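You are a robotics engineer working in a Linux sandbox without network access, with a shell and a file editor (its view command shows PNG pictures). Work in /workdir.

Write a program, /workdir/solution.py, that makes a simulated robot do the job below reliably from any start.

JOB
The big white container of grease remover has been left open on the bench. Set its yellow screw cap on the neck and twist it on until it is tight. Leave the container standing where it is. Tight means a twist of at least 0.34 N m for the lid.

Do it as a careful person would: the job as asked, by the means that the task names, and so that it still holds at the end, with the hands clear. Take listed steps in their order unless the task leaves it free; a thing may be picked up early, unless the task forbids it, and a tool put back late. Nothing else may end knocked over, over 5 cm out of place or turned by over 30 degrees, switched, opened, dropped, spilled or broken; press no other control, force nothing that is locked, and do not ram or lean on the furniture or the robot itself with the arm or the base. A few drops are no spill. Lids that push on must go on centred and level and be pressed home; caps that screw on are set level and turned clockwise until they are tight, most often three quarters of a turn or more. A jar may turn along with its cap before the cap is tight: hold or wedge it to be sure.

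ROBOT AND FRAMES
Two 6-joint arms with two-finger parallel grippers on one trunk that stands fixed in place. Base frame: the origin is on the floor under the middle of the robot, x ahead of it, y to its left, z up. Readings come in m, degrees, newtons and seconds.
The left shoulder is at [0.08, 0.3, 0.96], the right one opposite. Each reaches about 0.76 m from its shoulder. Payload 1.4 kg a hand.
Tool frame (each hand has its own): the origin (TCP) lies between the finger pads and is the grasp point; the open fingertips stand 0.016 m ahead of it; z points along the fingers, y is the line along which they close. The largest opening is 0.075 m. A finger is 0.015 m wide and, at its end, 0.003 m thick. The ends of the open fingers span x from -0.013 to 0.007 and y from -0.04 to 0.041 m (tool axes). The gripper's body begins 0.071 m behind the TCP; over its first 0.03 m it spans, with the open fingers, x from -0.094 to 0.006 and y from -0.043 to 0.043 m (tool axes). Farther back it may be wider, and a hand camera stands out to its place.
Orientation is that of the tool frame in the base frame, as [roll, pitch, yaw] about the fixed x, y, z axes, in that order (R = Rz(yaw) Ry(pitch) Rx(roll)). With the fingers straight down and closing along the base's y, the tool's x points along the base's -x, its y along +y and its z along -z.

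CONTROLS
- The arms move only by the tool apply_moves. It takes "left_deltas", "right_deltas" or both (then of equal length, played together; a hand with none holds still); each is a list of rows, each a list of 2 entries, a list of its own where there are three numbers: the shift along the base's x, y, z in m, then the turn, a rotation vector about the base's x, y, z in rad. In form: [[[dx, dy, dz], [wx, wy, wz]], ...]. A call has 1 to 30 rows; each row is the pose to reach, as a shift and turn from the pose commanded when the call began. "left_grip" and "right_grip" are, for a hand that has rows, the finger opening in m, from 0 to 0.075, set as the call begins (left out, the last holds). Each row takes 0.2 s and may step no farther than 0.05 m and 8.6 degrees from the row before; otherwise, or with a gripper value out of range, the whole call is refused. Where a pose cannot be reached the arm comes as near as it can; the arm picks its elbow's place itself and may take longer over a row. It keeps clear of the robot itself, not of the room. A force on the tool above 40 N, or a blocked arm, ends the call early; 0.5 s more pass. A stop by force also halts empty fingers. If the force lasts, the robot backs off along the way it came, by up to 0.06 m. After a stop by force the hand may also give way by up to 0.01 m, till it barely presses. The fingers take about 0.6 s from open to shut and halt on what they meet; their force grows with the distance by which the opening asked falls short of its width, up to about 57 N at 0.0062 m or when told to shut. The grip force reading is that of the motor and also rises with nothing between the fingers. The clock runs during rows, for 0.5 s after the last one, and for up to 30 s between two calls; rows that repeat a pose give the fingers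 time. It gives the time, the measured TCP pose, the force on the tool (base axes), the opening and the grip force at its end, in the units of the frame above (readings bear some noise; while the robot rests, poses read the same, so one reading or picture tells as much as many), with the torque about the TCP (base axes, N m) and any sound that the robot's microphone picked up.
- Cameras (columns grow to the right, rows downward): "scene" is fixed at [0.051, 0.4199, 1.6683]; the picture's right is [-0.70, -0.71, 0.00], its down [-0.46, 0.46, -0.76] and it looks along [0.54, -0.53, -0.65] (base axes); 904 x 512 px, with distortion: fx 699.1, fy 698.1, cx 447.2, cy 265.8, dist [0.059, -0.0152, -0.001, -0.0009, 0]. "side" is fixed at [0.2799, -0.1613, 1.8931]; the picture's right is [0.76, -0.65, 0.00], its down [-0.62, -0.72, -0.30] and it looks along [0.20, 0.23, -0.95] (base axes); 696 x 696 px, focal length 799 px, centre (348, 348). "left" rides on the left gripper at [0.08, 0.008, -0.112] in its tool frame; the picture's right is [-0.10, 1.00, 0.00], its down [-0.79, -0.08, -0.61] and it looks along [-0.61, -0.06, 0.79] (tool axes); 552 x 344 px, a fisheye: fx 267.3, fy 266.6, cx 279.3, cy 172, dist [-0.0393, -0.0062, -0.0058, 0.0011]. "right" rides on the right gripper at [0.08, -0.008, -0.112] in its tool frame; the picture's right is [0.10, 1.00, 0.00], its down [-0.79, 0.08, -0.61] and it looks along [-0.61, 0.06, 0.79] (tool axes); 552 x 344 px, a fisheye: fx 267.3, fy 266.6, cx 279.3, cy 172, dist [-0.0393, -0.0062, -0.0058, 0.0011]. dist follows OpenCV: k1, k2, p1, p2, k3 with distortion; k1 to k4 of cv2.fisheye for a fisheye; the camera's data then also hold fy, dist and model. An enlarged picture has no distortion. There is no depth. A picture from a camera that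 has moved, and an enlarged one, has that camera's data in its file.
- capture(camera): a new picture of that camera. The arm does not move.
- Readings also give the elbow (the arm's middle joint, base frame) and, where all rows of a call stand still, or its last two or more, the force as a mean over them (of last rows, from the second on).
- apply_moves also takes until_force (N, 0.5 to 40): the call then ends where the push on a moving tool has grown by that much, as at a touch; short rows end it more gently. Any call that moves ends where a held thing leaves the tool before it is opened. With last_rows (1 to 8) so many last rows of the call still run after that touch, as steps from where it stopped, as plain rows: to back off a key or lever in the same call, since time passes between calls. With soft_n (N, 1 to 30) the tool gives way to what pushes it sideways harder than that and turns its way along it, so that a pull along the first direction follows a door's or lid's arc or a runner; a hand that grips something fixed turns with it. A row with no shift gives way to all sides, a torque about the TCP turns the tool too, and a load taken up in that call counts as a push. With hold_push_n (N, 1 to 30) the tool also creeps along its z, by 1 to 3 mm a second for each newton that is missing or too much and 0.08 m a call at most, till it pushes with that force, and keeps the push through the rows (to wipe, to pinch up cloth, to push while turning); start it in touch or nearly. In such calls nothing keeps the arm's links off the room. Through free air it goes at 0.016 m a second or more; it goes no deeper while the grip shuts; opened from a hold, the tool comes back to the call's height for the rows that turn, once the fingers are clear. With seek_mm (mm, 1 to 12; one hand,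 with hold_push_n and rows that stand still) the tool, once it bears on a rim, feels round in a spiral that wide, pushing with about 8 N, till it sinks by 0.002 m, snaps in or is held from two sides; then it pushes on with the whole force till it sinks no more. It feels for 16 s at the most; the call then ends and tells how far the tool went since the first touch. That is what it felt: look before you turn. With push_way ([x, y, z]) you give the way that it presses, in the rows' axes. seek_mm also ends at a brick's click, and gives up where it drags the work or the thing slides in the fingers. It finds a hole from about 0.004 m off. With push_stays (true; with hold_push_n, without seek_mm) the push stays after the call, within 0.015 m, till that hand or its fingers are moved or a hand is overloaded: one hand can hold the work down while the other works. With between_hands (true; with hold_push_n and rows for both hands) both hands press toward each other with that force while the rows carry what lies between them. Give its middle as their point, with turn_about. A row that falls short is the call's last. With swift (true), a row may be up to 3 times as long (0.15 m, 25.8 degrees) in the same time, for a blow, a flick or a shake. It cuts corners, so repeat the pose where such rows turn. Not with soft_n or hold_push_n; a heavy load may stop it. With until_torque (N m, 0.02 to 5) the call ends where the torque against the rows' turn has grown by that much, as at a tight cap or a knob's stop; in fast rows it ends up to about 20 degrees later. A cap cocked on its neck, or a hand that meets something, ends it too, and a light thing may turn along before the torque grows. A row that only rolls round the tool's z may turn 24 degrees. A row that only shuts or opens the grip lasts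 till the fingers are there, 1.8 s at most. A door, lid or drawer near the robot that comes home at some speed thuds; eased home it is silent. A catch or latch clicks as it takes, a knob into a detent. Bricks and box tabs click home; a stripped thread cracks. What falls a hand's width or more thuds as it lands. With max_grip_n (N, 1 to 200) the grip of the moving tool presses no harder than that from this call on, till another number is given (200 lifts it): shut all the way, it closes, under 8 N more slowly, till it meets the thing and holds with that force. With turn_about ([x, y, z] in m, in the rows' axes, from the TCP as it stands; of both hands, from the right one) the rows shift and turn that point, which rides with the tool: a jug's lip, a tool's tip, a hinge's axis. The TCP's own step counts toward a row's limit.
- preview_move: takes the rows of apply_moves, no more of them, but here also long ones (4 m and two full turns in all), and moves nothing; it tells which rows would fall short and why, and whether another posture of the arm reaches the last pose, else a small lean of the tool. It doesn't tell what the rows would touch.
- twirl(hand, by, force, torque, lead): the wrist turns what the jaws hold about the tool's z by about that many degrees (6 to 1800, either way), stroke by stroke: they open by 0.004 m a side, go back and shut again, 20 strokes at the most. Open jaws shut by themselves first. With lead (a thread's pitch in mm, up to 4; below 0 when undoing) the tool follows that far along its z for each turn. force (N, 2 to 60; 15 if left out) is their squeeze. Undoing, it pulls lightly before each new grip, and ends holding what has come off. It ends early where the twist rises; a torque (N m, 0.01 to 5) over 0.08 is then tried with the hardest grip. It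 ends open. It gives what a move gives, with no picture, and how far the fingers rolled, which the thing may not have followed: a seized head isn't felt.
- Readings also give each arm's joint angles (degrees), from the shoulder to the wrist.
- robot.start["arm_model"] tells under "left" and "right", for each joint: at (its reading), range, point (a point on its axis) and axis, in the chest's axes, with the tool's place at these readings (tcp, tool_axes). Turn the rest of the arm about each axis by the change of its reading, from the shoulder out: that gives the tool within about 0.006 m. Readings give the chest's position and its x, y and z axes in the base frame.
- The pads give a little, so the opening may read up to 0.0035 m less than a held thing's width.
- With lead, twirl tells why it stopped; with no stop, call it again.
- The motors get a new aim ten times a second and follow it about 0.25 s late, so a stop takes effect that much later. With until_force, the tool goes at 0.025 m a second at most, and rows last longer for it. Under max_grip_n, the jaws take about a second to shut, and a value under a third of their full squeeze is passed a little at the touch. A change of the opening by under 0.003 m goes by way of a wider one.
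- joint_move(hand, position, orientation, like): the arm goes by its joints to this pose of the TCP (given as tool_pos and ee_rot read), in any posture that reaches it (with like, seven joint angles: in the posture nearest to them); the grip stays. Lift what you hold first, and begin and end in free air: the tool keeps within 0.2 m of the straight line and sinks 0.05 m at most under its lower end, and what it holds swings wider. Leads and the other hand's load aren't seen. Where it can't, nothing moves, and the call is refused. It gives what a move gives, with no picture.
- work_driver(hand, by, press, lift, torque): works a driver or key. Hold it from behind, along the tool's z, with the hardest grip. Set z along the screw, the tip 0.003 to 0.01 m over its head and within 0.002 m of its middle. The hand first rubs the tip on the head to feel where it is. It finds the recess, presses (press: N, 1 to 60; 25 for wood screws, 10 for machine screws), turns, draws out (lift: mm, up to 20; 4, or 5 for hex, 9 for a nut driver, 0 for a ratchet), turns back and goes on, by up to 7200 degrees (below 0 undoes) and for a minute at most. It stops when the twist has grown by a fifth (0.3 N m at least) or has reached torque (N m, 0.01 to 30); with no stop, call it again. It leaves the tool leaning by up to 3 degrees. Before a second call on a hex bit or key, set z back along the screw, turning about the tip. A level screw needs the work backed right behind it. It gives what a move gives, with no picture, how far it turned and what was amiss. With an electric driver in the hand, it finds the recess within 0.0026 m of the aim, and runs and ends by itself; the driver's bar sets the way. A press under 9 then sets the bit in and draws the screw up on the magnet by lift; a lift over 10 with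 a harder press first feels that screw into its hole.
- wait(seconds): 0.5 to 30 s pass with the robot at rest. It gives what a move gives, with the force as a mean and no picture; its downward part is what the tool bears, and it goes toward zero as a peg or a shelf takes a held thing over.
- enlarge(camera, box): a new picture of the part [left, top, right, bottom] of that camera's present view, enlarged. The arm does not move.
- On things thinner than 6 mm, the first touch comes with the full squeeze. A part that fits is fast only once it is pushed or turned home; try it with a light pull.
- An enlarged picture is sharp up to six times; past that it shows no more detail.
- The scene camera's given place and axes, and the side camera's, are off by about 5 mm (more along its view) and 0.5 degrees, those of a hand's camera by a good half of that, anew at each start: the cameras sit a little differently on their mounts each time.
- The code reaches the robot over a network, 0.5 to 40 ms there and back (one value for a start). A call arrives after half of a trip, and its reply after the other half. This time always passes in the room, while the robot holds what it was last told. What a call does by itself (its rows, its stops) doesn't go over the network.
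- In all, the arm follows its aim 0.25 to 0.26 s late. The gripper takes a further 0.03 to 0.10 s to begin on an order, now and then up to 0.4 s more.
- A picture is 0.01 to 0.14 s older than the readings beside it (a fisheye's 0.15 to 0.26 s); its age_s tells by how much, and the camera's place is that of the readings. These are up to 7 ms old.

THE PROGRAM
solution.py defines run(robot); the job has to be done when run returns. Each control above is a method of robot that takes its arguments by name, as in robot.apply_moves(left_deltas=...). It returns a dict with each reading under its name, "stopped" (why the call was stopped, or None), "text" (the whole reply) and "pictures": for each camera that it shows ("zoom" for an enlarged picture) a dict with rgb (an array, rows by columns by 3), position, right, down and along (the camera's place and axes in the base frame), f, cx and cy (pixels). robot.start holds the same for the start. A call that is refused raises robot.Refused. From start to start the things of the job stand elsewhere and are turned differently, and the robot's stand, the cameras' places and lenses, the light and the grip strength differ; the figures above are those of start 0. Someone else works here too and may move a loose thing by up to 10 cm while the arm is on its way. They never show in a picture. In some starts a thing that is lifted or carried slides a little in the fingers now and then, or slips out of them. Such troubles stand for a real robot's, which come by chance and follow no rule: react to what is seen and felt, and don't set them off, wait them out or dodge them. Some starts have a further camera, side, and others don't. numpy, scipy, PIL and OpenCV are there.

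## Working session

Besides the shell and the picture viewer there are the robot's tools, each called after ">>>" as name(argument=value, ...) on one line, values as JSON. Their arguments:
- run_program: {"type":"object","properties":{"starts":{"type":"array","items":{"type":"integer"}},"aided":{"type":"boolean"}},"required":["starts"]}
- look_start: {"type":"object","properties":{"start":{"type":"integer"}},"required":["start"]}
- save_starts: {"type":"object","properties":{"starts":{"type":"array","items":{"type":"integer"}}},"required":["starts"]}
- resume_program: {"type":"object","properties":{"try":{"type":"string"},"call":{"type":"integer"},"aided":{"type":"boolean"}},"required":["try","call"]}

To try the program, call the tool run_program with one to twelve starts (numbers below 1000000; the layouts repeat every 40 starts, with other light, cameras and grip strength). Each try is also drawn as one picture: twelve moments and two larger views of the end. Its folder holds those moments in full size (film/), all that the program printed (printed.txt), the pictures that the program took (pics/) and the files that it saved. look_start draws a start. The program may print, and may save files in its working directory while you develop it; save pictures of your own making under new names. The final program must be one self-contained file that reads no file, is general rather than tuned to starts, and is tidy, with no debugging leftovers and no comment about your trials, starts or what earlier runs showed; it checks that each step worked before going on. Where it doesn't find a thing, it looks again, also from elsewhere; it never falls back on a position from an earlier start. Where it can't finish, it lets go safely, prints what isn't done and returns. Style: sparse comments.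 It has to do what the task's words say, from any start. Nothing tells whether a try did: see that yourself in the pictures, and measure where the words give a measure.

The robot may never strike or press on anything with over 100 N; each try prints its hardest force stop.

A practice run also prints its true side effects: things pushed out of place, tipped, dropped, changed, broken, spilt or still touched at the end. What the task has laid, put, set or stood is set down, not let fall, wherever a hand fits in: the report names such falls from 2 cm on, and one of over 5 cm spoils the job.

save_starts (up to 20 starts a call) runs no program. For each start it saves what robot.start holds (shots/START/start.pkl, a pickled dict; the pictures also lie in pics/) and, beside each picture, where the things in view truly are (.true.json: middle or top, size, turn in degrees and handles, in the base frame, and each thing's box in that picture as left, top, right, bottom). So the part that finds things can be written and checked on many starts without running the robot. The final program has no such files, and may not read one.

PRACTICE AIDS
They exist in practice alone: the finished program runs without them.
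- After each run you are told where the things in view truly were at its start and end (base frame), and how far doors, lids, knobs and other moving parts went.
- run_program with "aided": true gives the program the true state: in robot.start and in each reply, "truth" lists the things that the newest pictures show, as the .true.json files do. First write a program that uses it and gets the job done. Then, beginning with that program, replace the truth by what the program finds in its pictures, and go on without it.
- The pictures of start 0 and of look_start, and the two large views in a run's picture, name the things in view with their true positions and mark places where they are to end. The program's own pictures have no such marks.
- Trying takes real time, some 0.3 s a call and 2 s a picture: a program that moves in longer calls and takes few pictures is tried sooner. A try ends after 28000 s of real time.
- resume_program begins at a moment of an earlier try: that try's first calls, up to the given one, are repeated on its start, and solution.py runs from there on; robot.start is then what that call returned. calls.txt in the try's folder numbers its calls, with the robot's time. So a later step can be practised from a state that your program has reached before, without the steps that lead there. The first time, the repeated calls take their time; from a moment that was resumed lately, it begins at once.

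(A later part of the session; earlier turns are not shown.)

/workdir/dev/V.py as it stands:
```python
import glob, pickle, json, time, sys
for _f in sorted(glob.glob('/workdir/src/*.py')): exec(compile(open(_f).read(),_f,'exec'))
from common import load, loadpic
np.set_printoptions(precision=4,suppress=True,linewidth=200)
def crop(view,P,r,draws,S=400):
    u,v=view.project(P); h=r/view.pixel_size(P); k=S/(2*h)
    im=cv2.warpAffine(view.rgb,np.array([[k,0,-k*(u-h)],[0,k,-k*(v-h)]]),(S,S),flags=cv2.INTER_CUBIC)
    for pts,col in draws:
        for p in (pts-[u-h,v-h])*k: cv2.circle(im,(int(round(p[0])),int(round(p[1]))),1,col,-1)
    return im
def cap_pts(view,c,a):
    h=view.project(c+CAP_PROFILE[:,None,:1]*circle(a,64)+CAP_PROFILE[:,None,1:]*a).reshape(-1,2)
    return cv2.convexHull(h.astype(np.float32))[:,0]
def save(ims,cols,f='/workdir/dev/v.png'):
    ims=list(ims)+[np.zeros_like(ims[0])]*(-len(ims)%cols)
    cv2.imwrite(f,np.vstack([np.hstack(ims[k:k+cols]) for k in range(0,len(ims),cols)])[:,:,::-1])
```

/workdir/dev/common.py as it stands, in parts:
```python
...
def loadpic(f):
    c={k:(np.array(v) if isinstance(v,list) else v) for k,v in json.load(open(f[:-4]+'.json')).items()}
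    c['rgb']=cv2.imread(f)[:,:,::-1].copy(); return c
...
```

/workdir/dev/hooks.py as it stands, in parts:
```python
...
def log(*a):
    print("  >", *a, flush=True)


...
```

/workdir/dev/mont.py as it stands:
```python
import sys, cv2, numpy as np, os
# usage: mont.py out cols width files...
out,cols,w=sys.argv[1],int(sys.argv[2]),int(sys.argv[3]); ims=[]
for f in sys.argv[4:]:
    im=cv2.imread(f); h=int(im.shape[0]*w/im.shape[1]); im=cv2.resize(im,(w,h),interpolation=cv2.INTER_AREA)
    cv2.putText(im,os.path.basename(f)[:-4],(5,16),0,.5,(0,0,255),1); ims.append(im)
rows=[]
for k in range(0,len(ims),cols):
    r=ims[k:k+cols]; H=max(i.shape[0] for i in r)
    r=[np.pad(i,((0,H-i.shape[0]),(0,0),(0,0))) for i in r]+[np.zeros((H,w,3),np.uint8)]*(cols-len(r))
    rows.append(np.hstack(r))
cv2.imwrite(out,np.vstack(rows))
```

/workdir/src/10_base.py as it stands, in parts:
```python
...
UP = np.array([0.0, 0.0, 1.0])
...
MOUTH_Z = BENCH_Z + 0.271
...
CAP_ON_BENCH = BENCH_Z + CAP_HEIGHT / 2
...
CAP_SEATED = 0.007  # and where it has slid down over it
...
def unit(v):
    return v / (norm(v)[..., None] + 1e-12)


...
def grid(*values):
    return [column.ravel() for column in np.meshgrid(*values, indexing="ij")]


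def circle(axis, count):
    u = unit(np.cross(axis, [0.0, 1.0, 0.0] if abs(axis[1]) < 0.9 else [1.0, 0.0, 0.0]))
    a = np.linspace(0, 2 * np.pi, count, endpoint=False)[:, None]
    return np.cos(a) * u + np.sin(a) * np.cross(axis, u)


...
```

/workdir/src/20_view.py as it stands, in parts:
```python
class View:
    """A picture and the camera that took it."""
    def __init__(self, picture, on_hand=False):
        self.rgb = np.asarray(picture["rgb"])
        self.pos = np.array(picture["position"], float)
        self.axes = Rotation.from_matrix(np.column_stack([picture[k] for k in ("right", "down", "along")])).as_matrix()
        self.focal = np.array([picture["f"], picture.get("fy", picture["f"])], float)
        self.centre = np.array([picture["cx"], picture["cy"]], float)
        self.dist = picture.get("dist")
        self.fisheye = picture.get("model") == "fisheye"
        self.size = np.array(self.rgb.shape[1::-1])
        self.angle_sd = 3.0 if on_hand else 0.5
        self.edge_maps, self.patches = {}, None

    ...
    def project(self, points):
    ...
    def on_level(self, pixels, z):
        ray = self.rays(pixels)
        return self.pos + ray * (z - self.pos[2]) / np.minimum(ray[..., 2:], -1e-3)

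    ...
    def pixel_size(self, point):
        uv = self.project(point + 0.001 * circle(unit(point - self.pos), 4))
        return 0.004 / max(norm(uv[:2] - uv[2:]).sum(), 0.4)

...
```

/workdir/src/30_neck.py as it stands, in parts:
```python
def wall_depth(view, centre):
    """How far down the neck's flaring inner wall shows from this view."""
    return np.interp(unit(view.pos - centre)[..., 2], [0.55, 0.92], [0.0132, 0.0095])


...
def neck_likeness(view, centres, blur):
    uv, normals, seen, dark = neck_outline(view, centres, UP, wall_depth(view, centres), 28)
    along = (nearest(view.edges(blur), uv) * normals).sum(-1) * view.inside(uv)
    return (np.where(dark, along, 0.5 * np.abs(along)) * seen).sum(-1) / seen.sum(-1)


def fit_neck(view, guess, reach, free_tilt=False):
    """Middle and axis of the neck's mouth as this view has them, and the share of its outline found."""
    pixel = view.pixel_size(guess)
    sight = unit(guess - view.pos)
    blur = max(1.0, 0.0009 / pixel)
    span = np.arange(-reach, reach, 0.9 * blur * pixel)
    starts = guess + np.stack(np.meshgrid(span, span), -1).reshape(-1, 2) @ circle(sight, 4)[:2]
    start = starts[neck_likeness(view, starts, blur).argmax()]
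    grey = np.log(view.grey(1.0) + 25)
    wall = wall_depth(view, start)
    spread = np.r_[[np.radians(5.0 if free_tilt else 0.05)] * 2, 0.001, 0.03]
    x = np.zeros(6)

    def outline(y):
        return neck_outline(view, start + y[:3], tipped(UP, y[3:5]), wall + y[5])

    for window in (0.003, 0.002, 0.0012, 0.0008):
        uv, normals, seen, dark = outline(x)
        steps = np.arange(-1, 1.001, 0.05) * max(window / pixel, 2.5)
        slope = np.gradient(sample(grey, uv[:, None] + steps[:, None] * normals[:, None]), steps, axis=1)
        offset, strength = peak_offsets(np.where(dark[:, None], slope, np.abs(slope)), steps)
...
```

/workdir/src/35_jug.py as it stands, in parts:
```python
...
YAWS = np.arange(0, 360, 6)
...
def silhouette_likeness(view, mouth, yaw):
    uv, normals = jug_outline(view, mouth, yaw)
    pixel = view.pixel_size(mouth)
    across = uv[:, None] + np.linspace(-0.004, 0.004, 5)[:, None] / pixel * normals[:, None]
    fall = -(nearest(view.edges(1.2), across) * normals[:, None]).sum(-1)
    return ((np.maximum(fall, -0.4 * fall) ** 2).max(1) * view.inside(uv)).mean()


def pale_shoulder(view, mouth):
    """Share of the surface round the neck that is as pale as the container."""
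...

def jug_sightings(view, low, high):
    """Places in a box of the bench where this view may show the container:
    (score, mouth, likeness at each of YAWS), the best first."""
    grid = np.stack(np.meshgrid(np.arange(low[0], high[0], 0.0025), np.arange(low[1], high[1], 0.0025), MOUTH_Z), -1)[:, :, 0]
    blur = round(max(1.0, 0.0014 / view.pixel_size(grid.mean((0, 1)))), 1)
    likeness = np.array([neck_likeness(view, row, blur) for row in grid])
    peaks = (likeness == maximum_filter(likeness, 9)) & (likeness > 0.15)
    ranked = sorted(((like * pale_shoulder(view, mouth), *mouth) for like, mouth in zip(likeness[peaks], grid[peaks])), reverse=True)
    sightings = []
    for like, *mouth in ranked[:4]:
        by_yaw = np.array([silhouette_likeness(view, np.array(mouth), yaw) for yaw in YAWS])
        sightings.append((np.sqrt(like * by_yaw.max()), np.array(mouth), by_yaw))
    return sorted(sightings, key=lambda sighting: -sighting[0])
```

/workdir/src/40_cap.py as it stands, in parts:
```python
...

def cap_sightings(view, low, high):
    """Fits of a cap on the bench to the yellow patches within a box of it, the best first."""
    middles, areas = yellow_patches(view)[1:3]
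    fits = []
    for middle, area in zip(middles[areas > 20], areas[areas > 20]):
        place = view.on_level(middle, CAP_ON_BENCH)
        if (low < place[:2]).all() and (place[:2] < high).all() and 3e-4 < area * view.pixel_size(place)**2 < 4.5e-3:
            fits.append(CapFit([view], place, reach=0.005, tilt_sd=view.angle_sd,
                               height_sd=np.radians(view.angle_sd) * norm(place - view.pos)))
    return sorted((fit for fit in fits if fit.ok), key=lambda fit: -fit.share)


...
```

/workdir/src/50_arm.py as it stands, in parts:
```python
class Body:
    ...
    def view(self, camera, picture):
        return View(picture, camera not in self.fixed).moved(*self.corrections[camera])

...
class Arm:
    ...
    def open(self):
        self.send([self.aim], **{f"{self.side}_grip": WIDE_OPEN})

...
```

```bash
cd /workdir; cat dev/t11.py; grep -n "neck\|survey" runs/020_start9/printed.txt runs/018_start9/printed.txt runs/019_start14/printed.txt runs/018_start14/printed.txt| cut -c1-170; ls runs/020_start9/pics | grep png | tr '\n' ' '; ls runs/018_start14/pics | grep png | tr '\n' ' '; ls runs/020_start5/pics | grep png | head -40 | tr '\n' ' '
```

```text
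from V import *
P='/workdir/runs/018_start9/pics/'
def vw(n,h=False): return View(loadpic(P+n+'_zoom.png'),h)
mouth=np.array([0.6344,-0.0496,1.071])
side=vw('072').moved(np.eye(3),mouth-[0.6339,-0.0496,1.0721]); scene=vw('073').moved(np.eye(3),mouth-[0.6287,-0.0455,1.0639])
c,a,sh=fit_neck(vw('071',1),np.array([0.6425,-0.0927,1.036]),.012,True); c,a,sh=fit_neck(vw('071',1),c,.012,True); print(c,a,sh); T=turn_between(a,UP)
obs=vw('074',1).moved(T,mouth-T@c)
ims=[]
def show(views,f):
    print(f.ok,np.round(f.shares,2),np.round(f.spills,2),(f.centre-mouth)*1e3,np.degrees(f.axis[:2]),f.error*[1e3,1e3,1e3,57,57])
    for v in views:
        e,w=edges_near_cap(v,f.centre,f.axis,.0008)
        ims.append(crop(v,f.centre,.036,[(cap_pts(v,f.centre,f.axis),(255,0,0)),(e[w>.5],(0,255,255))]))
rng=np.random.default_rng(0)
for k in range(8):
    t=time.time(); f=CapFit([side,scene,obs],mouth+[-.077,-.028,.052]+rng.normal(size=3)*.008,tipped(UP,rng.normal(size=2)*.07),.03); 
    show([side,scene,obs] if k==0 else [],f)
print(time.time()-t)
for n,g in (('054',[0.5891,-0.2382,0.8091]),('058',[0.5879,-0.2403,0.8117]),('065',[0.5856,-0.2385,0.9201]),('070',[0.5518,-0.0828,1.1209])):
    v=vw(n,1); show([v],CapFit([v],np.array(g)))
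P='/workdir/runs/018_start14/pics/'
import os; print([f for f in sorted(os.listdir(P)) if f.endswith('png')][-16:])
save(ims,4)
runs/020_start9/printed.txt:3:  > survey 0.5340000000000003 [ 0.6344 -0.0496  1.071 ] 228 [ 0.6362 -0.2424  0.811 ]
runs/020_start9/printed.txt:25:  > survey 0.5340000000000003 [ 0.6344 -0.0496  1.071 ] 228 [ 0.5901 -0.2412  0.811 ]
runs/020_start9/printed.txt:27:  > neck side [ 0.6339 -0.0496  1.0721] [ 0.     -0.0001  1.    ] 0.95
runs/020_start9/printed.txt:28:  > neck scene [ 0.6287 -0.0455  1.0639] [-0.0003  0.      1.    ] 0.98
runs/020_start9/printed.txt:30:  > neck left [ 0.6442 -0.0983  1.0323] [ 0.096  -0.2036  0.9743] 0.69
runs/020_start9/printed.txt:31:  > neck left [ 0.6307 -0.0397  1.0757] [ 0.0073 -0.0174  0.9998] 0.61
runs/020_start9/printed.txt:45:  > neck left [ 0.6343 -0.0473  1.0712] [-0.0001 -0.0013  1.    ] 0.63
runs/018_start9/printed.txt:3:  > survey 0.5340000000000003 [ 0.6344 -0.0496  1.071 ] 228 [ 0.6364 -0.2423  0.811 ]
runs/018_start9/printed.txt:25:  > survey 0.5340000000000003 [ 0.6344 -0.0496  1.071 ] 228 [ 0.5886 -0.2407  0.811 ]
runs/018_start9/printed.txt:27:  > neck side [ 0.6339 -0.0496  1.0721] [ 0.     -0.0001  1.    ] 0.95
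runs/018_start9/printed.txt:28:  > neck scene [ 0.6287 -0.0455  1.0639] [-0.0003  0.      1.    ] 0.98
runs/018_start9/printed.txt:30:  > neck left [ 0.6425 -0.0927  1.036 ] [ 0.0965 -0.2095  0.973 ] 0.64
runs/018_start9/printed.txt:31:  > neck left [ 0.632  -0.0433  1.074 ] [ 0.0064 -0.0116  0.9999] 0.62
runs/018_start9/printed.txt:45:  > neck left [ 0.6347 -0.0493  1.0708] [-0.0001  0.0004  1.    ] 0.63
runs/018_start14/printed.txt:3:  > survey 0.48200000000000015 [0.6113 0.0857 1.071 ] 234 [ 0.5427 -0.0848  0.811 ]
runs/018_start14/printed.txt:5:  > neck side [0.6137 0.0866 1.0647] [ 0.0001 -0.0002  1.    ] 0.96
runs/018_start14/printed.txt:6:  > neck scene [0.6108 0.0878 1.0779] [-0.0001 -0.0007  1.    ] 0.9
runs/018_start14/printed.txt:9:  > neck right [0.6625 0.0156 1.1377] [-0.0372 -0.0521  0.9979] 0.38
runs/018_start14/printed.txt:11:  > neck right [0.6039 0.0954 1.0719] [ 0.0776 -0.0524  0.9956] 0.81
runs/018_start14/printed.txt:12:  > neck right [0.6113 0.0857 1.071 ] [ 0.0002 -0.0005  1.    ] 0.81
runs/018_start14/printed.txt:26:  > neck right [0.6114 0.0843 1.0713] [0.0042 0.     1.    ] 0.88
000_left.png 000_right.png 000_scene.png 000_side.png 001_side.png 002_zoom.png 003_scene.png 004_zoom.png 007_side.png 009_zoom.png 010_scene.png 011_zoom.png 012_right.png 013_zoom.png 016_right.png 017_zoom.png 023_right.png 024_zoom.png 028_right.png 029_zoom.png 035_side.png 037_zoom.png 038_scene.png 039_zoom.png 040_zoom.png 041_zoom.png 045_left.png 046_zoom.png 047_zoom.png 050_side.png 052_zoom.png 053_right.png 054_zoom.png 057_right.png 058_zoom.png 065_right.png 066_zoom.png 070_right.png 071_zoom.png 072_zoom.png 073_zoom.png 074_zoom.png 075_zoom.png 000_left.png 000_right.png 000_scene.png 000_side.png 001_side.png 002_zoom.png 003_scene.png 004_zoom.png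 005_zoom.png 006_zoom.png 011_right.png 012_zoom.png 016_right.png 017_zoom.png 018_zoom.png 021_side.png 023_zoom.png 024_left.png 025_zoom.png 028_left.png 029_zoom.png 036_left.png 037_zoom.png 041_left.png 042_zoom.png 043_zoom.png 044_zoom.png 045_zoom.png 046_zoom.png 049_zoom.png 050_zoom.png 051_zoom.png 000_left.png 000_right.png 000_scene.png 000_side.png 001_side.png 002_zoom.png 003_scene.png 004_zoom.png 007_side.png 009_zoom.png 010_right.png 011_zoom.png 015_right.png 016_zoom.png 023_right.png 024_zoom.png 027_right.png 028_zoom.png 035_side.png 037_zoom.png 038_scene.png 039_zoom.png 040_zoom.png 041_zoom.png 046_right.png 047_zoom.png 048_zoom.png 051_side.png 053_zoom.png 054_left.png 055_zoom.png 058_left.png 060_zoom.png 067_left.png 068_zoom.png 072_left.png 073_zoom.png 074_zoom.png 075_zoom.png 076_zoom.png 
```

```bash
cd /workdir; python dev/mont.py dev/v.png 4 400 runs/020_start9/pics/045_left.png runs/020_start9/pics/046_zoom.png runs/018_start14/pics/011_right.png runs/018_start14/pics/012_zoom.png runs/018_start14/pics/016_right.png runs/018_start14/pics/017_zoom.png runs/020_start5/pics/046_right.png runs/020_start5/pics/047_zoom.png
```

```text
(no output)
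```

View /workdir/dev/v.png

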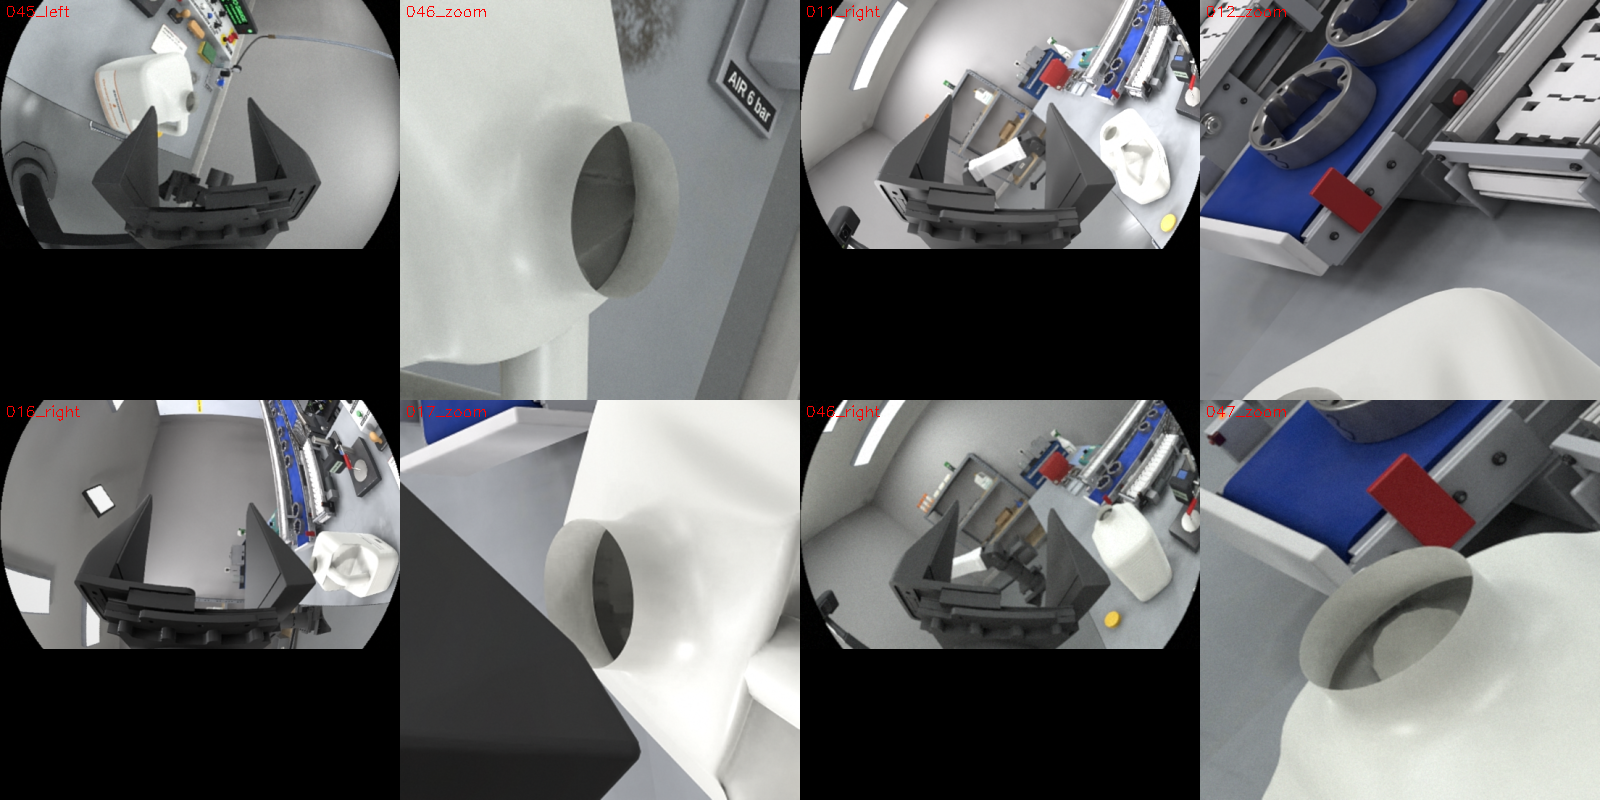

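```bash
cd /workdir; python - <<'EOF'
def sub(p, old, new):
    s=open(p).read(); assert s.count(old)==1, (p, old, s.count(old)); open(p,'w').write(s.replace(old,new))
def between(p, a, b, new):
    s=open(p).read(); i=s.index(a); j=s.index(b,i) if b else len(s); open(p,'w').write(s[:i]+new+s[j:])

sub('src/20_view.py','        self.angle_sd = 3.0 if on_hand else 0.5\n','        self.on_hand, self.angle_sd = on_hand, 3.0 if on_hand else 0.5\n')
between('src/30_neck.py','def fit_neck(','    x = np.zeros(6)\n','''def fit_neck(view, guess, reach):
    """Middle and axis of the neck's mouth as this view has them, and the share of its outline found."""
    pixel = view.pixel_size(guess)
    blur = max(1.0, 0.0009 / pixel)
    span = np.arange(-reach, reach, 0.9 * blur * pixel)
    sights = guess - view.pos + np.column_stack(grid(span, span)) @ circle(unit(guess - view.pos), 4)[:2]
    fits = []
    for depth in (0.86, 0.93, 1.0, 1.08, 1.16) if view.on_hand else (1.0,):
        starts = view.pos + depth * sights
        fits.append(refine_neck(view, starts[neck_likeness(view, starts, blur).argmax()]))
    return max(fits, key=lambda fit: fit[2])


def refine_neck(view, start):
    pixel, sight, wall = view.pixel_size(start), unit(start - view.pos), wall_depth(view, start)
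    grey = np.log(view.grey(1.0) + 25)
    spread = np.r_[[np.radians(5.0 if view.on_hand else 0.05)] * 2, 0.001, 0.03]
''')
between('src/35_jug.py','def jug_sightings(',None,'''def neck_candidates(view, low, high):
    """Places over a box of the bench where this view may show the open neck: (likeness, mouth), the best first."""
    levels = MOUTH_Z + np.array([-0.03, -0.015, 0, 0.015, 0.03] if view.on_hand else [0])
    places = np.stack(np.meshgrid(np.arange(low[0], high[0], 0.0025), np.arange(low[1], high[1], 0.0025), levels), -1)
    blur = round(max(1.0, 0.0014 / view.pixel_size(places.mean((0, 1, 2)))), 1)
    likeness = np.array([neck_likeness(view, row, blur) for row in places])
    peaks = (likeness == maximum_filter(likeness, (9, 9, 1))) & (likeness > 0.15)
    found = [(like * pale_shoulder(view, mouth), mouth) for like, mouth in zip(likeness[peaks], places[peaks])]
    return sorted(found, key=lambda candidate: -candidate[0])


def jug_sightings(view, low, high):
    """Ways that this view may show the container: (score, mouth, yaw, whether capped), the best first."""
    candidates = [(like, mouth, False) for like, mouth in neck_candidates(view, low, high)[:4]]
    for fit in cap_sightings(view, low, high, MOUTH_Z + CAP_SEATED):
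        candidates.append((fit.share, view.on_level(view.project(fit.centre), MOUTH_Z + CAP_SEATED) - CAP_SEATED * UP, True))
    sightings = []
    for like, mouth, capped in candidates:
        by_yaw = np.array([silhouette_likeness(view, mouth, yaw) for yaw in YAWS])
        sightings.append((np.sqrt(like * by_yaw.max()), mouth, YAWS[by_yaw.argmax()], capped))
    return sorted(sightings, key=lambda sighting: -sighting[0])
''')
sub('src/40_cap.py','''def cap_sightings(view, low, high):
    """Fits of a cap on the bench to the yellow patches within a box of it, the best first."""''','''def cap_sightings(view, low, high, level=CAP_ON_BENCH):
    """Fits of a cap at this level to the yellow patches over a box of the bench, the best first."""''')
sub('src/40_cap.py','view.on_level(middle, CAP_ON_BENCH)','view.on_level(middle, level)')
EOF
cat > dev/t13.py <<'EOF'
from V import *
for run,full,zoom,mouth in (('020_start9','045_left','046_zoom',[0.6344,-0.0496]),('018_start14','011_right',None,[0.6113,0.0857]),('018_start14','016_right','017_zoom',[0.6113,0.0857]),('020_start5','046_right','047_zoom',[0.7531,0.1026]),('018_start9','045_left','046_zoom',[0.6344,-0.0496])):
    P=f'/workdir/runs/{run}/pics/'; mouth=np.array(mouth)
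    v=View(loadpic(P+full+'.png'),True); t=time.time()
    c=neck_candidates(v,mouth-.08,mouth+.08); print(run,[(round(l,2),m.round(3)) for l,m in c[:3]],v.project(c[0][1]).round(),round(time.time()-t,1))
    if zoom:
        z=View(loadpic(P+zoom+'.png'),True); t=time.time(); print('   ',fit_neck(z,c[0][1],.008),round(time.time()-t,1))
EOF
cd dev; python t13.py
```

```text
020_start9 [(np.float64(0.53), array([ 0.637, -0.075,  1.056])), (np.float64(0.51), array([ 0.632, -0.057,  1.071])), (np.float64(0.5), array([ 0.644, -0.095,  1.041]))] [266. 141.] 0.2
    (array([ 0.6296, -0.0558,  1.0723]), array([0.0122, 0.0229, 0.9997]), np.float64(0.9294871794871795)) 0.3
018_start14 [(np.float64(0.52), array([0.599, 0.116, 1.041])), (np.float64(0.48), array([0.599, 0.096, 1.056])), (np.float64(0.46), array([0.599, 0.078, 1.071]))] [427. 182.] 0.2
018_start14 [(np.float64(0.55), array([0.609, 0.126, 1.056])), (np.float64(0.53), array([0.611, 0.153, 1.041])), (np.float64(0.51), array([0.606, 0.096, 1.071]))] [432. 227.] 0.2
    (array([0.604 , 0.0954, 1.0718]), array([ 0.0775, -0.0522,  0.9956]), np.float64(0.8053691275167785)) 0.3
020_start5 [(np.float64(0.55), array([0.756, 0.11 , 1.056])), (np.float64(0.55), array([0.758, 0.13 , 1.041])), (np.float64(0.53), array([0.753, 0.09 , 1.071]))] [420. 155.] 0.2
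    (array([0.7547, 0.1065, 1.0576]), array([0.035 , 0.0115, 0.9993]), np.float64(0.967741935483871)) 0.3
018_start9 [(np.float64(0.54), array([ 0.637, -0.075,  1.056])), (np.float64(0.54), array([ 0.629, -0.055,  1.071])), (np.float64(0.51), array([ 0.644, -0.092,  1.041]))] [260. 141.] 0.2
    (array([ 0.6295, -0.0558,  1.0723]), array([0.0113, 0.0214, 0.9997]), np.float64(0.9299363057324841)) 0.3
```

```bash
cd /workdir; ls; wc -l src/*.py dev/*.py; cat dev/build.py; cat src/10_base.py src/20_view.py src/30_neck.py src/35_jug.py
```

```text
dev
pics
runs
shots
solution.py
src
start0
    92 src/10_base.py
    91 src/20_view.py
    80 src/30_neck.py
    67 src/35_jug.py
   147 src/40_cap.py
   267 src/50_arm.py
    65 src/60_room.py
   147 src/70_plan.py
   289 src/80_job.py
   119 dev/40_cap_old.py
    16 dev/V.py
    12 dev/build.py
    47 dev/capfit0.py
    24 dev/common.py
    25 dev/e1.py
    18 dev/e10.py
    20 dev/e2.py
    32 dev/e3.py
    18 dev/e4.py
    15 dev/e5.py
    18 dev/e6.py
    16 dev/e7.py
    20 dev/e8.py
    17 dev/e9.py
   114 dev/hooks.py
    41 dev/kin.py
     1 dev/m14.py
    12 dev/mont.py
    25 dev/obs0.py
    10 dev/summ.py
    17 dev/t1.py
    17 dev/t10.py
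    23 dev/t11.py
    17 dev/t12.py
     7 dev/t13.py
    11 dev/t2.py
     9 dev/t3.py
    20 dev/t4.py
    17 dev/t5.py
    12 dev/t6.py
     8 dev/t7.py
    11 dev/t8.py
    23 dev/t9.py
    44 dev/x1.py
    22 dev/x2.py
    23 dev/x3.py
    42 dev/x4.py
    22 dev/x5.py
    49 dev/x6.py
    33 dev/x7.py
    23 dev/xarm.py
    49 dev/xhand.py
    54 dev/xlib.py
  2418 total
import glob, sys, re
parts = [open(f).read().rstrip('\n') for f in sorted(glob.glob('/workdir/src/*.py'))]
text = '\n\n\n'.join(parts) + '\n'
if 'final' in sys.argv:
    text = ''.join(l for l in text.splitlines(True) if not l.rstrip().endswith('# DEV'))
else:
    text += open('/workdir/dev/hooks.py').read()
    for extra in sys.argv[1:]:
        text += '\n\n' + open(extra).read()
compile(text, 'solution.py', 'exec')
open('/workdir/solution.py', 'w').write(text)
print(len(text.splitlines()), 'lines')
"""Screw the yellow cap onto the grease remover container.

The neck is too high and far for a grip from above, so the cap is held from the side. The hand
camera then hangs below the fingers, which is why the cap is first set down near the bench's edge.
The free hand's camera watches the neck while the cap is seated; it is then turned stroke by stroke.
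"""
import cv2
import numpy as np
from scipy.ndimage import map_coordinates, maximum_filter
from scipy.optimize import least_squares
from scipy.spatial import ConvexHull
from scipy.spatial.transform import Rotation

UP = np.array([0.0, 0.0, 1.0])
BENCH_Z = 0.80
MOUTH_Z = BENCH_Z + 0.271
NECK_RADIUS = 0.021
CAP_RADIUS = 0.024
CAP_HEIGHT = 0.022
CAP_ON_BENCH = BENCH_Z + CAP_HEIGHT / 2
CAP_ON_THREAD = 0.023  # the cap's middle above the mouth where it first meets the thread
CAP_SEATED = 0.007  # and where it has slid down over it
WIDE_OPEN = 0.075
GRIP_FORCE = 45
TIGHT = 0.34


class Trouble(Exception):
    """The job cannot go on."""


class Setback(Exception):
    """A step went wrong; it is worth looking again and starting over."""


def norm(v):
    return np.linalg.norm(v, axis=-1)


def unit(v):
    return v / (norm(v)[..., None] + 1e-12)


def rot(vector):
    return Rotation.from_rotvec(vector).as_matrix()


def rotvec(matrix):
    return Rotation.from_matrix(matrix.reshape(-1, 3, 3)).as_rotvec().reshape(matrix.shape[:-1])


def turn_between(a, b):
    axis = np.cross(a, b)
    return rot(unit(axis) * np.arctan2(norm(axis), a @ b))


def angle_between(a, b):
    return np.degrees(np.arctan2(norm(np.cross(a, b)), a @ b))


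def heading(degrees):
    angle = np.radians(degrees)
    return np.stack([np.cos(angle), np.sin(angle), np.zeros_like(angle)], -1)


def bearing(vector):
    return np.degrees(np.arctan2(vector[..., 1], vector[..., 0]))


def tool_axes(yaw, pitch):
    """Fingers along the heading yaw, dipped by pitch, closing level, camera below."""
    yaw, dip = np.broadcast_arrays(yaw, np.radians(pitch))
    z = heading(yaw) * np.cos(dip)[..., None] - UP * np.sin(dip)[..., None]
    y = heading(yaw + 90)
    return np.stack([np.cross(y, z), y, z], -1)


def grid(*values):
    return [column.ravel() for column in np.meshgrid(*values, indexing="ij")]


def circle(axis, count):
    u = unit(np.cross(axis, [0.0, 1.0, 0.0] if abs(axis[1]) < 0.9 else [1.0, 0.0, 0.0]))
    a = np.linspace(0, 2 * np.pi, count, endpoint=False)[:, None]
    return np.cos(a) * u + np.sin(a) * np.cross(axis, u)


def tipped(axis, lean):
    """The axis leant by two small angles."""
    return unit(axis + lean @ circle(axis, 4)[:2])


class View:
    """A picture and the camera that took it."""

    def __init__(self, picture, on_hand=False):
        self.rgb = np.asarray(picture["rgb"])
        self.pos = np.array(picture["position"], float)
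        self.axes = Rotation.from_matrix(np.column_stack([picture[k] for k in ("right", "down", "along")])).as_matrix()
        self.focal = np.array([picture["f"], picture.get("fy", picture["f"])], float)
        self.centre = np.array([picture["cx"], picture["cy"]], float)
        self.dist = picture.get("dist")
        self.fisheye = picture.get("model") == "fisheye"
        self.size = np.array(self.rgb.shape[1::-1])
        self.on_hand, self.angle_sd = on_hand, 3.0 if on_hand else 0.5
        self.edge_maps, self.patches = {}, None

    def moved(self, turn, shift):
        self.pos, self.axes = turn @ self.pos + shift, turn @ self.axes
        return self

    def project(self, points):
        d = (np.asarray(points) - self.pos) @ self.axes
        k = self.dist
        if self.fisheye:
            t = np.arctan2(norm(d[..., :2]), d[..., 2])[..., None]
            t = np.minimum(t, 1.4)
            xy = unit(d[..., :2]) * t * (1 + k[0] * t**2 + k[1] * t**4 + k[2] * t**6 + k[3] * t**8)
        else:
            xy = d[..., :2] / np.maximum(d[..., 2:], 1e-3)
            if k is not None:
                r = np.minimum((xy**2).sum(-1, keepdims=True), 2.0)
                skew = np.array([k[3], k[2]])
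                xy = xy * (1 + k[0] * r + k[1] * r**2 + k[4] * r**3 + 2 * (xy @ skew)[..., None]) + r * skew
        return self.centre + self.focal * xy

    def rays(self, pixels):
        xy = (np.asarray(pixels, float) - self.centre) / self.focal
        if self.dist is not None:
            undistort = cv2.fisheye.undistortPoints if self.fisheye else cv2.undistortPoints
            xy = undistort(xy.reshape(-1, 1, 2), np.eye(3), np.array(self.dist, float)).reshape(xy.shape)
        return unit(np.concatenate([xy, np.ones_like(xy[..., :1])], -1) @ self.axes.T)

    def on_level(self, pixels, z):
        ray = self.rays(pixels)
        return self.pos + ray * (z - self.pos[2]) / np.minimum(ray[..., 2:], -1e-3)

    def inside(self, pixels, margin=0):
        return ((pixels >= margin) & (pixels <= self.size - 1 - margin)).all(-1)

    def pixel_size(self, point):
        uv = self.project(point + 0.001 * circle(unit(point - self.pos), 4))
        return 0.004 / max(norm(uv[:2] - uv[2:]).sum(), 0.4)

    def grey(self, blur):
        return cv2.GaussianBlur(self.rgb.mean(2, dtype=np.float32), (0, 0), blur)

    def edges(self, blur):
        """The way that brightness rises at each pixel, of a length near 1 at any clear edge."""
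        if blur not in self.edge_maps:
            slope = np.dstack(np.gradient(np.log(self.grey(blur) + 25))[::-1])
            self.edge_maps[blur] = slope / (norm(slope)[..., None] + 0.03 / blur)
        return self.edge_maps[blur]


def nearest(image, pixels):
    at = np.clip(np.rint(pixels), 0, np.array(image.shape[1::-1]) - 1).astype(int)
    return image[at[..., 1], at[..., 0]]


def sample(image, pixels):
    return map_coordinates(image, [pixels[..., 1], pixels[..., 0]], order=1, mode="nearest")


def peak_offsets(response, steps):
    """Centre of the highest peak in each row, and its height."""
    top = response.max(1, keepdims=True)
    near = np.abs(steps - steps[response.argmax(1)][:, None]) <= 3
    weight = np.maximum(response - 0.5 * top, 0) * near + 1e-12
    return (weight * steps).sum(1) / weight.sum(1), top[:, 0]


def convex_hull(pixels):
    return cv2.convexHull(pixels.astype(np.float32))[:, 0].astype(float)


def along_hull(hull, spacing):
    """Evenly spaced pixels round a convex hull, and its outward normals there."""
    sides = np.roll(hull, -1, 0) - hull
    run = np.r_[0, np.cumsum(norm(sides))]
    at = np.arange(0, run[-1], spacing)
    k = np.searchsorted(run, at, "right") - 1
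    return hull[k] + unit(sides[k]) * (at - run[k])[:, None], unit(sides[k])[:, ::-1] * [1, -1]
def wall_depth(view, centre):
    """How far down the neck's flaring inner wall shows from this view."""
    return np.interp(unit(view.pos - centre)[..., 2], [0.55, 0.92], [0.0132, 0.0095])


def neck_outline(view, centre, axis, wall, count=120):
    """Pixels and outward normals of the rim and of the inner wall's lower edge, for one centre or
    many; which of them show, and which have the dark mouth on their inner side."""
    ring = circle(axis, count)
    sight = unit(view.pos - centre)
    near = unit(np.cross(axis, np.cross(sight, axis))) @ ring.T
    wall = np.asarray(wall)[..., None]
    pixels, normals = [], []
    for middle in (centre, centre - wall * axis):
        uv = view.project(middle[..., None, :] + NECK_RADIUS * ring)
        normal = unit(np.roll(uv, -1, -2) - np.roll(uv, 1, -2))[..., ::-1] * [-1, 1]
        pixels.append(uv)
        normals.append(normal)
    rise = np.clip(sight @ axis, 0.1, 1)[..., None]
    hidden = np.minimum(0.9, 0.15 + wall * np.sqrt(1 - rise**2) / rise / (2 * NECK_RADIUS))
    every = np.ones(near.shape, bool)
    return (np.concatenate(pixels, -2), np.concatenate(normals, -2),
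            np.concatenate([every, near < -hidden], -1), np.concatenate([near > 0.1, every], -1))


def neck_likeness(view, centres, blur):
    uv, normals, seen, dark = neck_outline(view, centres, UP, wall_depth(view, centres), 28)
    along = (nearest(view.edges(blur), uv) * normals).sum(-1) * view.inside(uv)
    return (np.where(dark, along, 0.5 * np.abs(along)) * seen).sum(-1) / seen.sum(-1)


def fit_neck(view, guess, reach):
    """Middle and axis of the neck's mouth as this view has them, and the share of its outline found."""
    pixel = view.pixel_size(guess)
    blur = max(1.0, 0.0009 / pixel)
    span = np.arange(-reach, reach, 0.9 * blur * pixel)
    sights = guess - view.pos + np.column_stack(grid(span, span)) @ circle(unit(guess - view.pos), 4)[:2]
    fits = []
    for depth in (0.86, 0.93, 1.0, 1.08, 1.16) if view.on_hand else (1.0,):
        starts = view.pos + depth * sights
        fits.append(refine_neck(view, starts[neck_likeness(view, starts, blur).argmax()]))
    return max(fits, key=lambda fit: fit[2])


def refine_neck(view, start):
    pixel, sight, wall = view.pixel_size(start), unit(start - view.pos), wall_depth(view, start)
    grey = np.log(view.grey(1.0) + 25)
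    spread = np.r_[[np.radians(5.0 if view.on_hand else 0.05)] * 2, 0.001, 0.03]
    x = np.zeros(6)

    def outline(y):
        return neck_outline(view, start + y[:3], tipped(UP, y[3:5]), wall + y[5])

    for window in (0.003, 0.002, 0.0012, 0.0008):
        uv, normals, seen, dark = outline(x)
        steps = np.arange(-1, 1.001, 0.05) * max(window / pixel, 2.5)
        slope = np.gradient(sample(grey, uv[:, None] + steps[:, None] * normals[:, None]), steps, axis=1)
        offset, strength = peak_offsets(np.where(dark[:, None], slope, np.abs(slope)), steps)
        found = uv + offset[:, None] * normals
        weight = seen * view.inside(uv) * np.clip(strength / 0.02, 0, 1)

        def misfit(y):
            return ((found - outline(y)[0]) * normals).sum(1) * pixel / 0.0002

        x = least_squares(lambda y: np.r_[misfit(y) * weight, np.r_[y[3:], y[:3] @ sight] / spread], x, max_nfev=15,
                          x_scale=[0.001] * 3 + [0.03] * 2 + [0.001], loss=data_loss(len(uv))).x
    good = (np.abs(misfit(x)) < max(2.0, pixel / 0.0003)) & (weight > 0.3)
    return start + x[:3], tipped(UP, x[3:5]), good[seen].mean()


def data_loss(count):
    """A soft L1 loss on the first residuals and a square one on the priors after them."""
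    def loss(z):
        root = np.sqrt(1 + z[:count])
        rho = np.array([z, np.ones_like(z), np.zeros_like(z)])
        rho[:, :count] = 2 * (root - 1), 1 / root, -0.5 / root**3
        return rho
    return loss


def rounded_level(z, back, front, half_width, corner):
    ring = circle(UP, 24)
    side = np.sign(ring.round(6) + 1e-9)
    x = np.where(side[:, 0] > 0, front - corner, back + corner)
    return np.column_stack([x, side[:, 1] * (half_width - corner), np.full(24, z - MOUTH_Z + BENCH_Z)]) + corner * ring


JUG_PARTS = [
    np.vstack([rounded_level(0.004, -0.089, 0.089, 0.061, 0.022), rounded_level(0.122, -0.091, 0.091, 0.063, 0.024)]),
    np.vstack([rounded_level(0.1, -0.091, 0.035, 0.063, 0.024), rounded_level(0.207, -0.088, 0.035, 0.061, 0.022),
               rounded_level(0.232, -0.06, 0.03, 0.052, 0.012), rounded_level(0.254, -0.024, 0.024, 0.024, 0.024)]),
    np.vstack([rounded_level(0.12, 0.068, 0.09, 0.011, 0.01), rounded_level(0.218, 0.066, 0.088, 0.011, 0.01),
               rounded_level(0.243, 0.02, 0.066, 0.011, 0.01)]),
    np.vstack([rounded_level(z, -0.021, 0.021, 0.021, 0.021) for z in (0.25, 0.271)]),
]
YAWS = np.arange(0, 360, 6)


def jug_outline(view, mouth, yaw):
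    """Pixels and outward normals along the container's silhouette, its handle at the heading yaw."""
    turn = rot(UP * np.radians(yaw))
    outlines = [along_hull(convex_hull(view.project(mouth + part @ turn.T)), 0.005 / view.pixel_size(mouth)) for part in JUG_PARTS]
    pixels, normals = map(np.vstack, zip(*outlines))
    depth = np.array([(pixels @ normal.T - (edge * normal).sum(1)).max(1) for edge, normal in outlines])
    shown = depth.min(0) > -1.0
    return pixels[shown], normals[shown]


def silhouette_likeness(view, mouth, yaw):
    uv, normals = jug_outline(view, mouth, yaw)
    pixel = view.pixel_size(mouth)
    across = uv[:, None] + np.linspace(-0.004, 0.004, 5)[:, None] / pixel * normals[:, None]
    fall = -(nearest(view.edges(1.2), across) * normals[:, None]).sum(-1)
    return ((np.maximum(fall, -0.4 * fall) ** 2).max(1) * view.inside(uv)).mean()


def pale_shoulder(view, mouth):
    """Share of the surface round the neck that is as pale as the container."""
    toward = unit((view.pos - mouth) * [1, 1, 0])
    ring = circle(UP, 36)
    ring = ring[ring @ toward > -0.2]
    points = mouth + np.vstack([0.028 * ring - 0.018 * UP, 0.04 * ring - 0.028 * UP])
    colours = nearest(view.rgb, view.project(points)).astype(float)
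    return np.mean((colours.min(1) > 1.05 * np.median(view.rgb[::8, ::8])) & (np.ptp(colours, axis=1) < 0.25 * colours.max(1)))


def neck_candidates(view, low, high):
    """Places over a box of the bench where this view may show the open neck: (likeness, mouth), the best first."""
    levels = MOUTH_Z + np.array([-0.03, -0.015, 0, 0.015, 0.03] if view.on_hand else [0])
    places = np.stack(np.meshgrid(np.arange(low[0], high[0], 0.0025), np.arange(low[1], high[1], 0.0025), levels), -1)
    blur = round(max(1.0, 0.0014 / view.pixel_size(places.mean((0, 1, 2)))), 1)
    likeness = np.array([neck_likeness(view, row, blur) for row in places])
    peaks = (likeness == maximum_filter(likeness, (9, 9, 1))) & (likeness > 0.15)
    found = [(like * pale_shoulder(view, mouth), mouth) for like, mouth in zip(likeness[peaks], places[peaks])]
    return sorted(found, key=lambda candidate: -candidate[0])


def jug_sightings(view, low, high):
    """Ways that this view may show the container: (score, mouth, yaw, whether capped), the best first."""
    candidates = [(like, mouth, False) for like, mouth in neck_candidates(view, low, high)[:4]]
    for fit in cap_sightings(view, low, high, MOUTH_Z + CAP_SEATED):
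        candidates.append((fit.share, view.on_level(view.project(fit.centre), MOUTH_Z + CAP_SEATED) - CAP_SEATED * UP, True))
    sightings = []
    for like, mouth, capped in candidates:
        by_yaw = np.array([silhouette_likeness(view, mouth, yaw) for yaw in YAWS])
        sightings.append((np.sqrt(like * by_yaw.max()), mouth, YAWS[by_yaw.argmax()], capped))
    return sorted(sightings, key=lambda sighting: -sighting[0])
```

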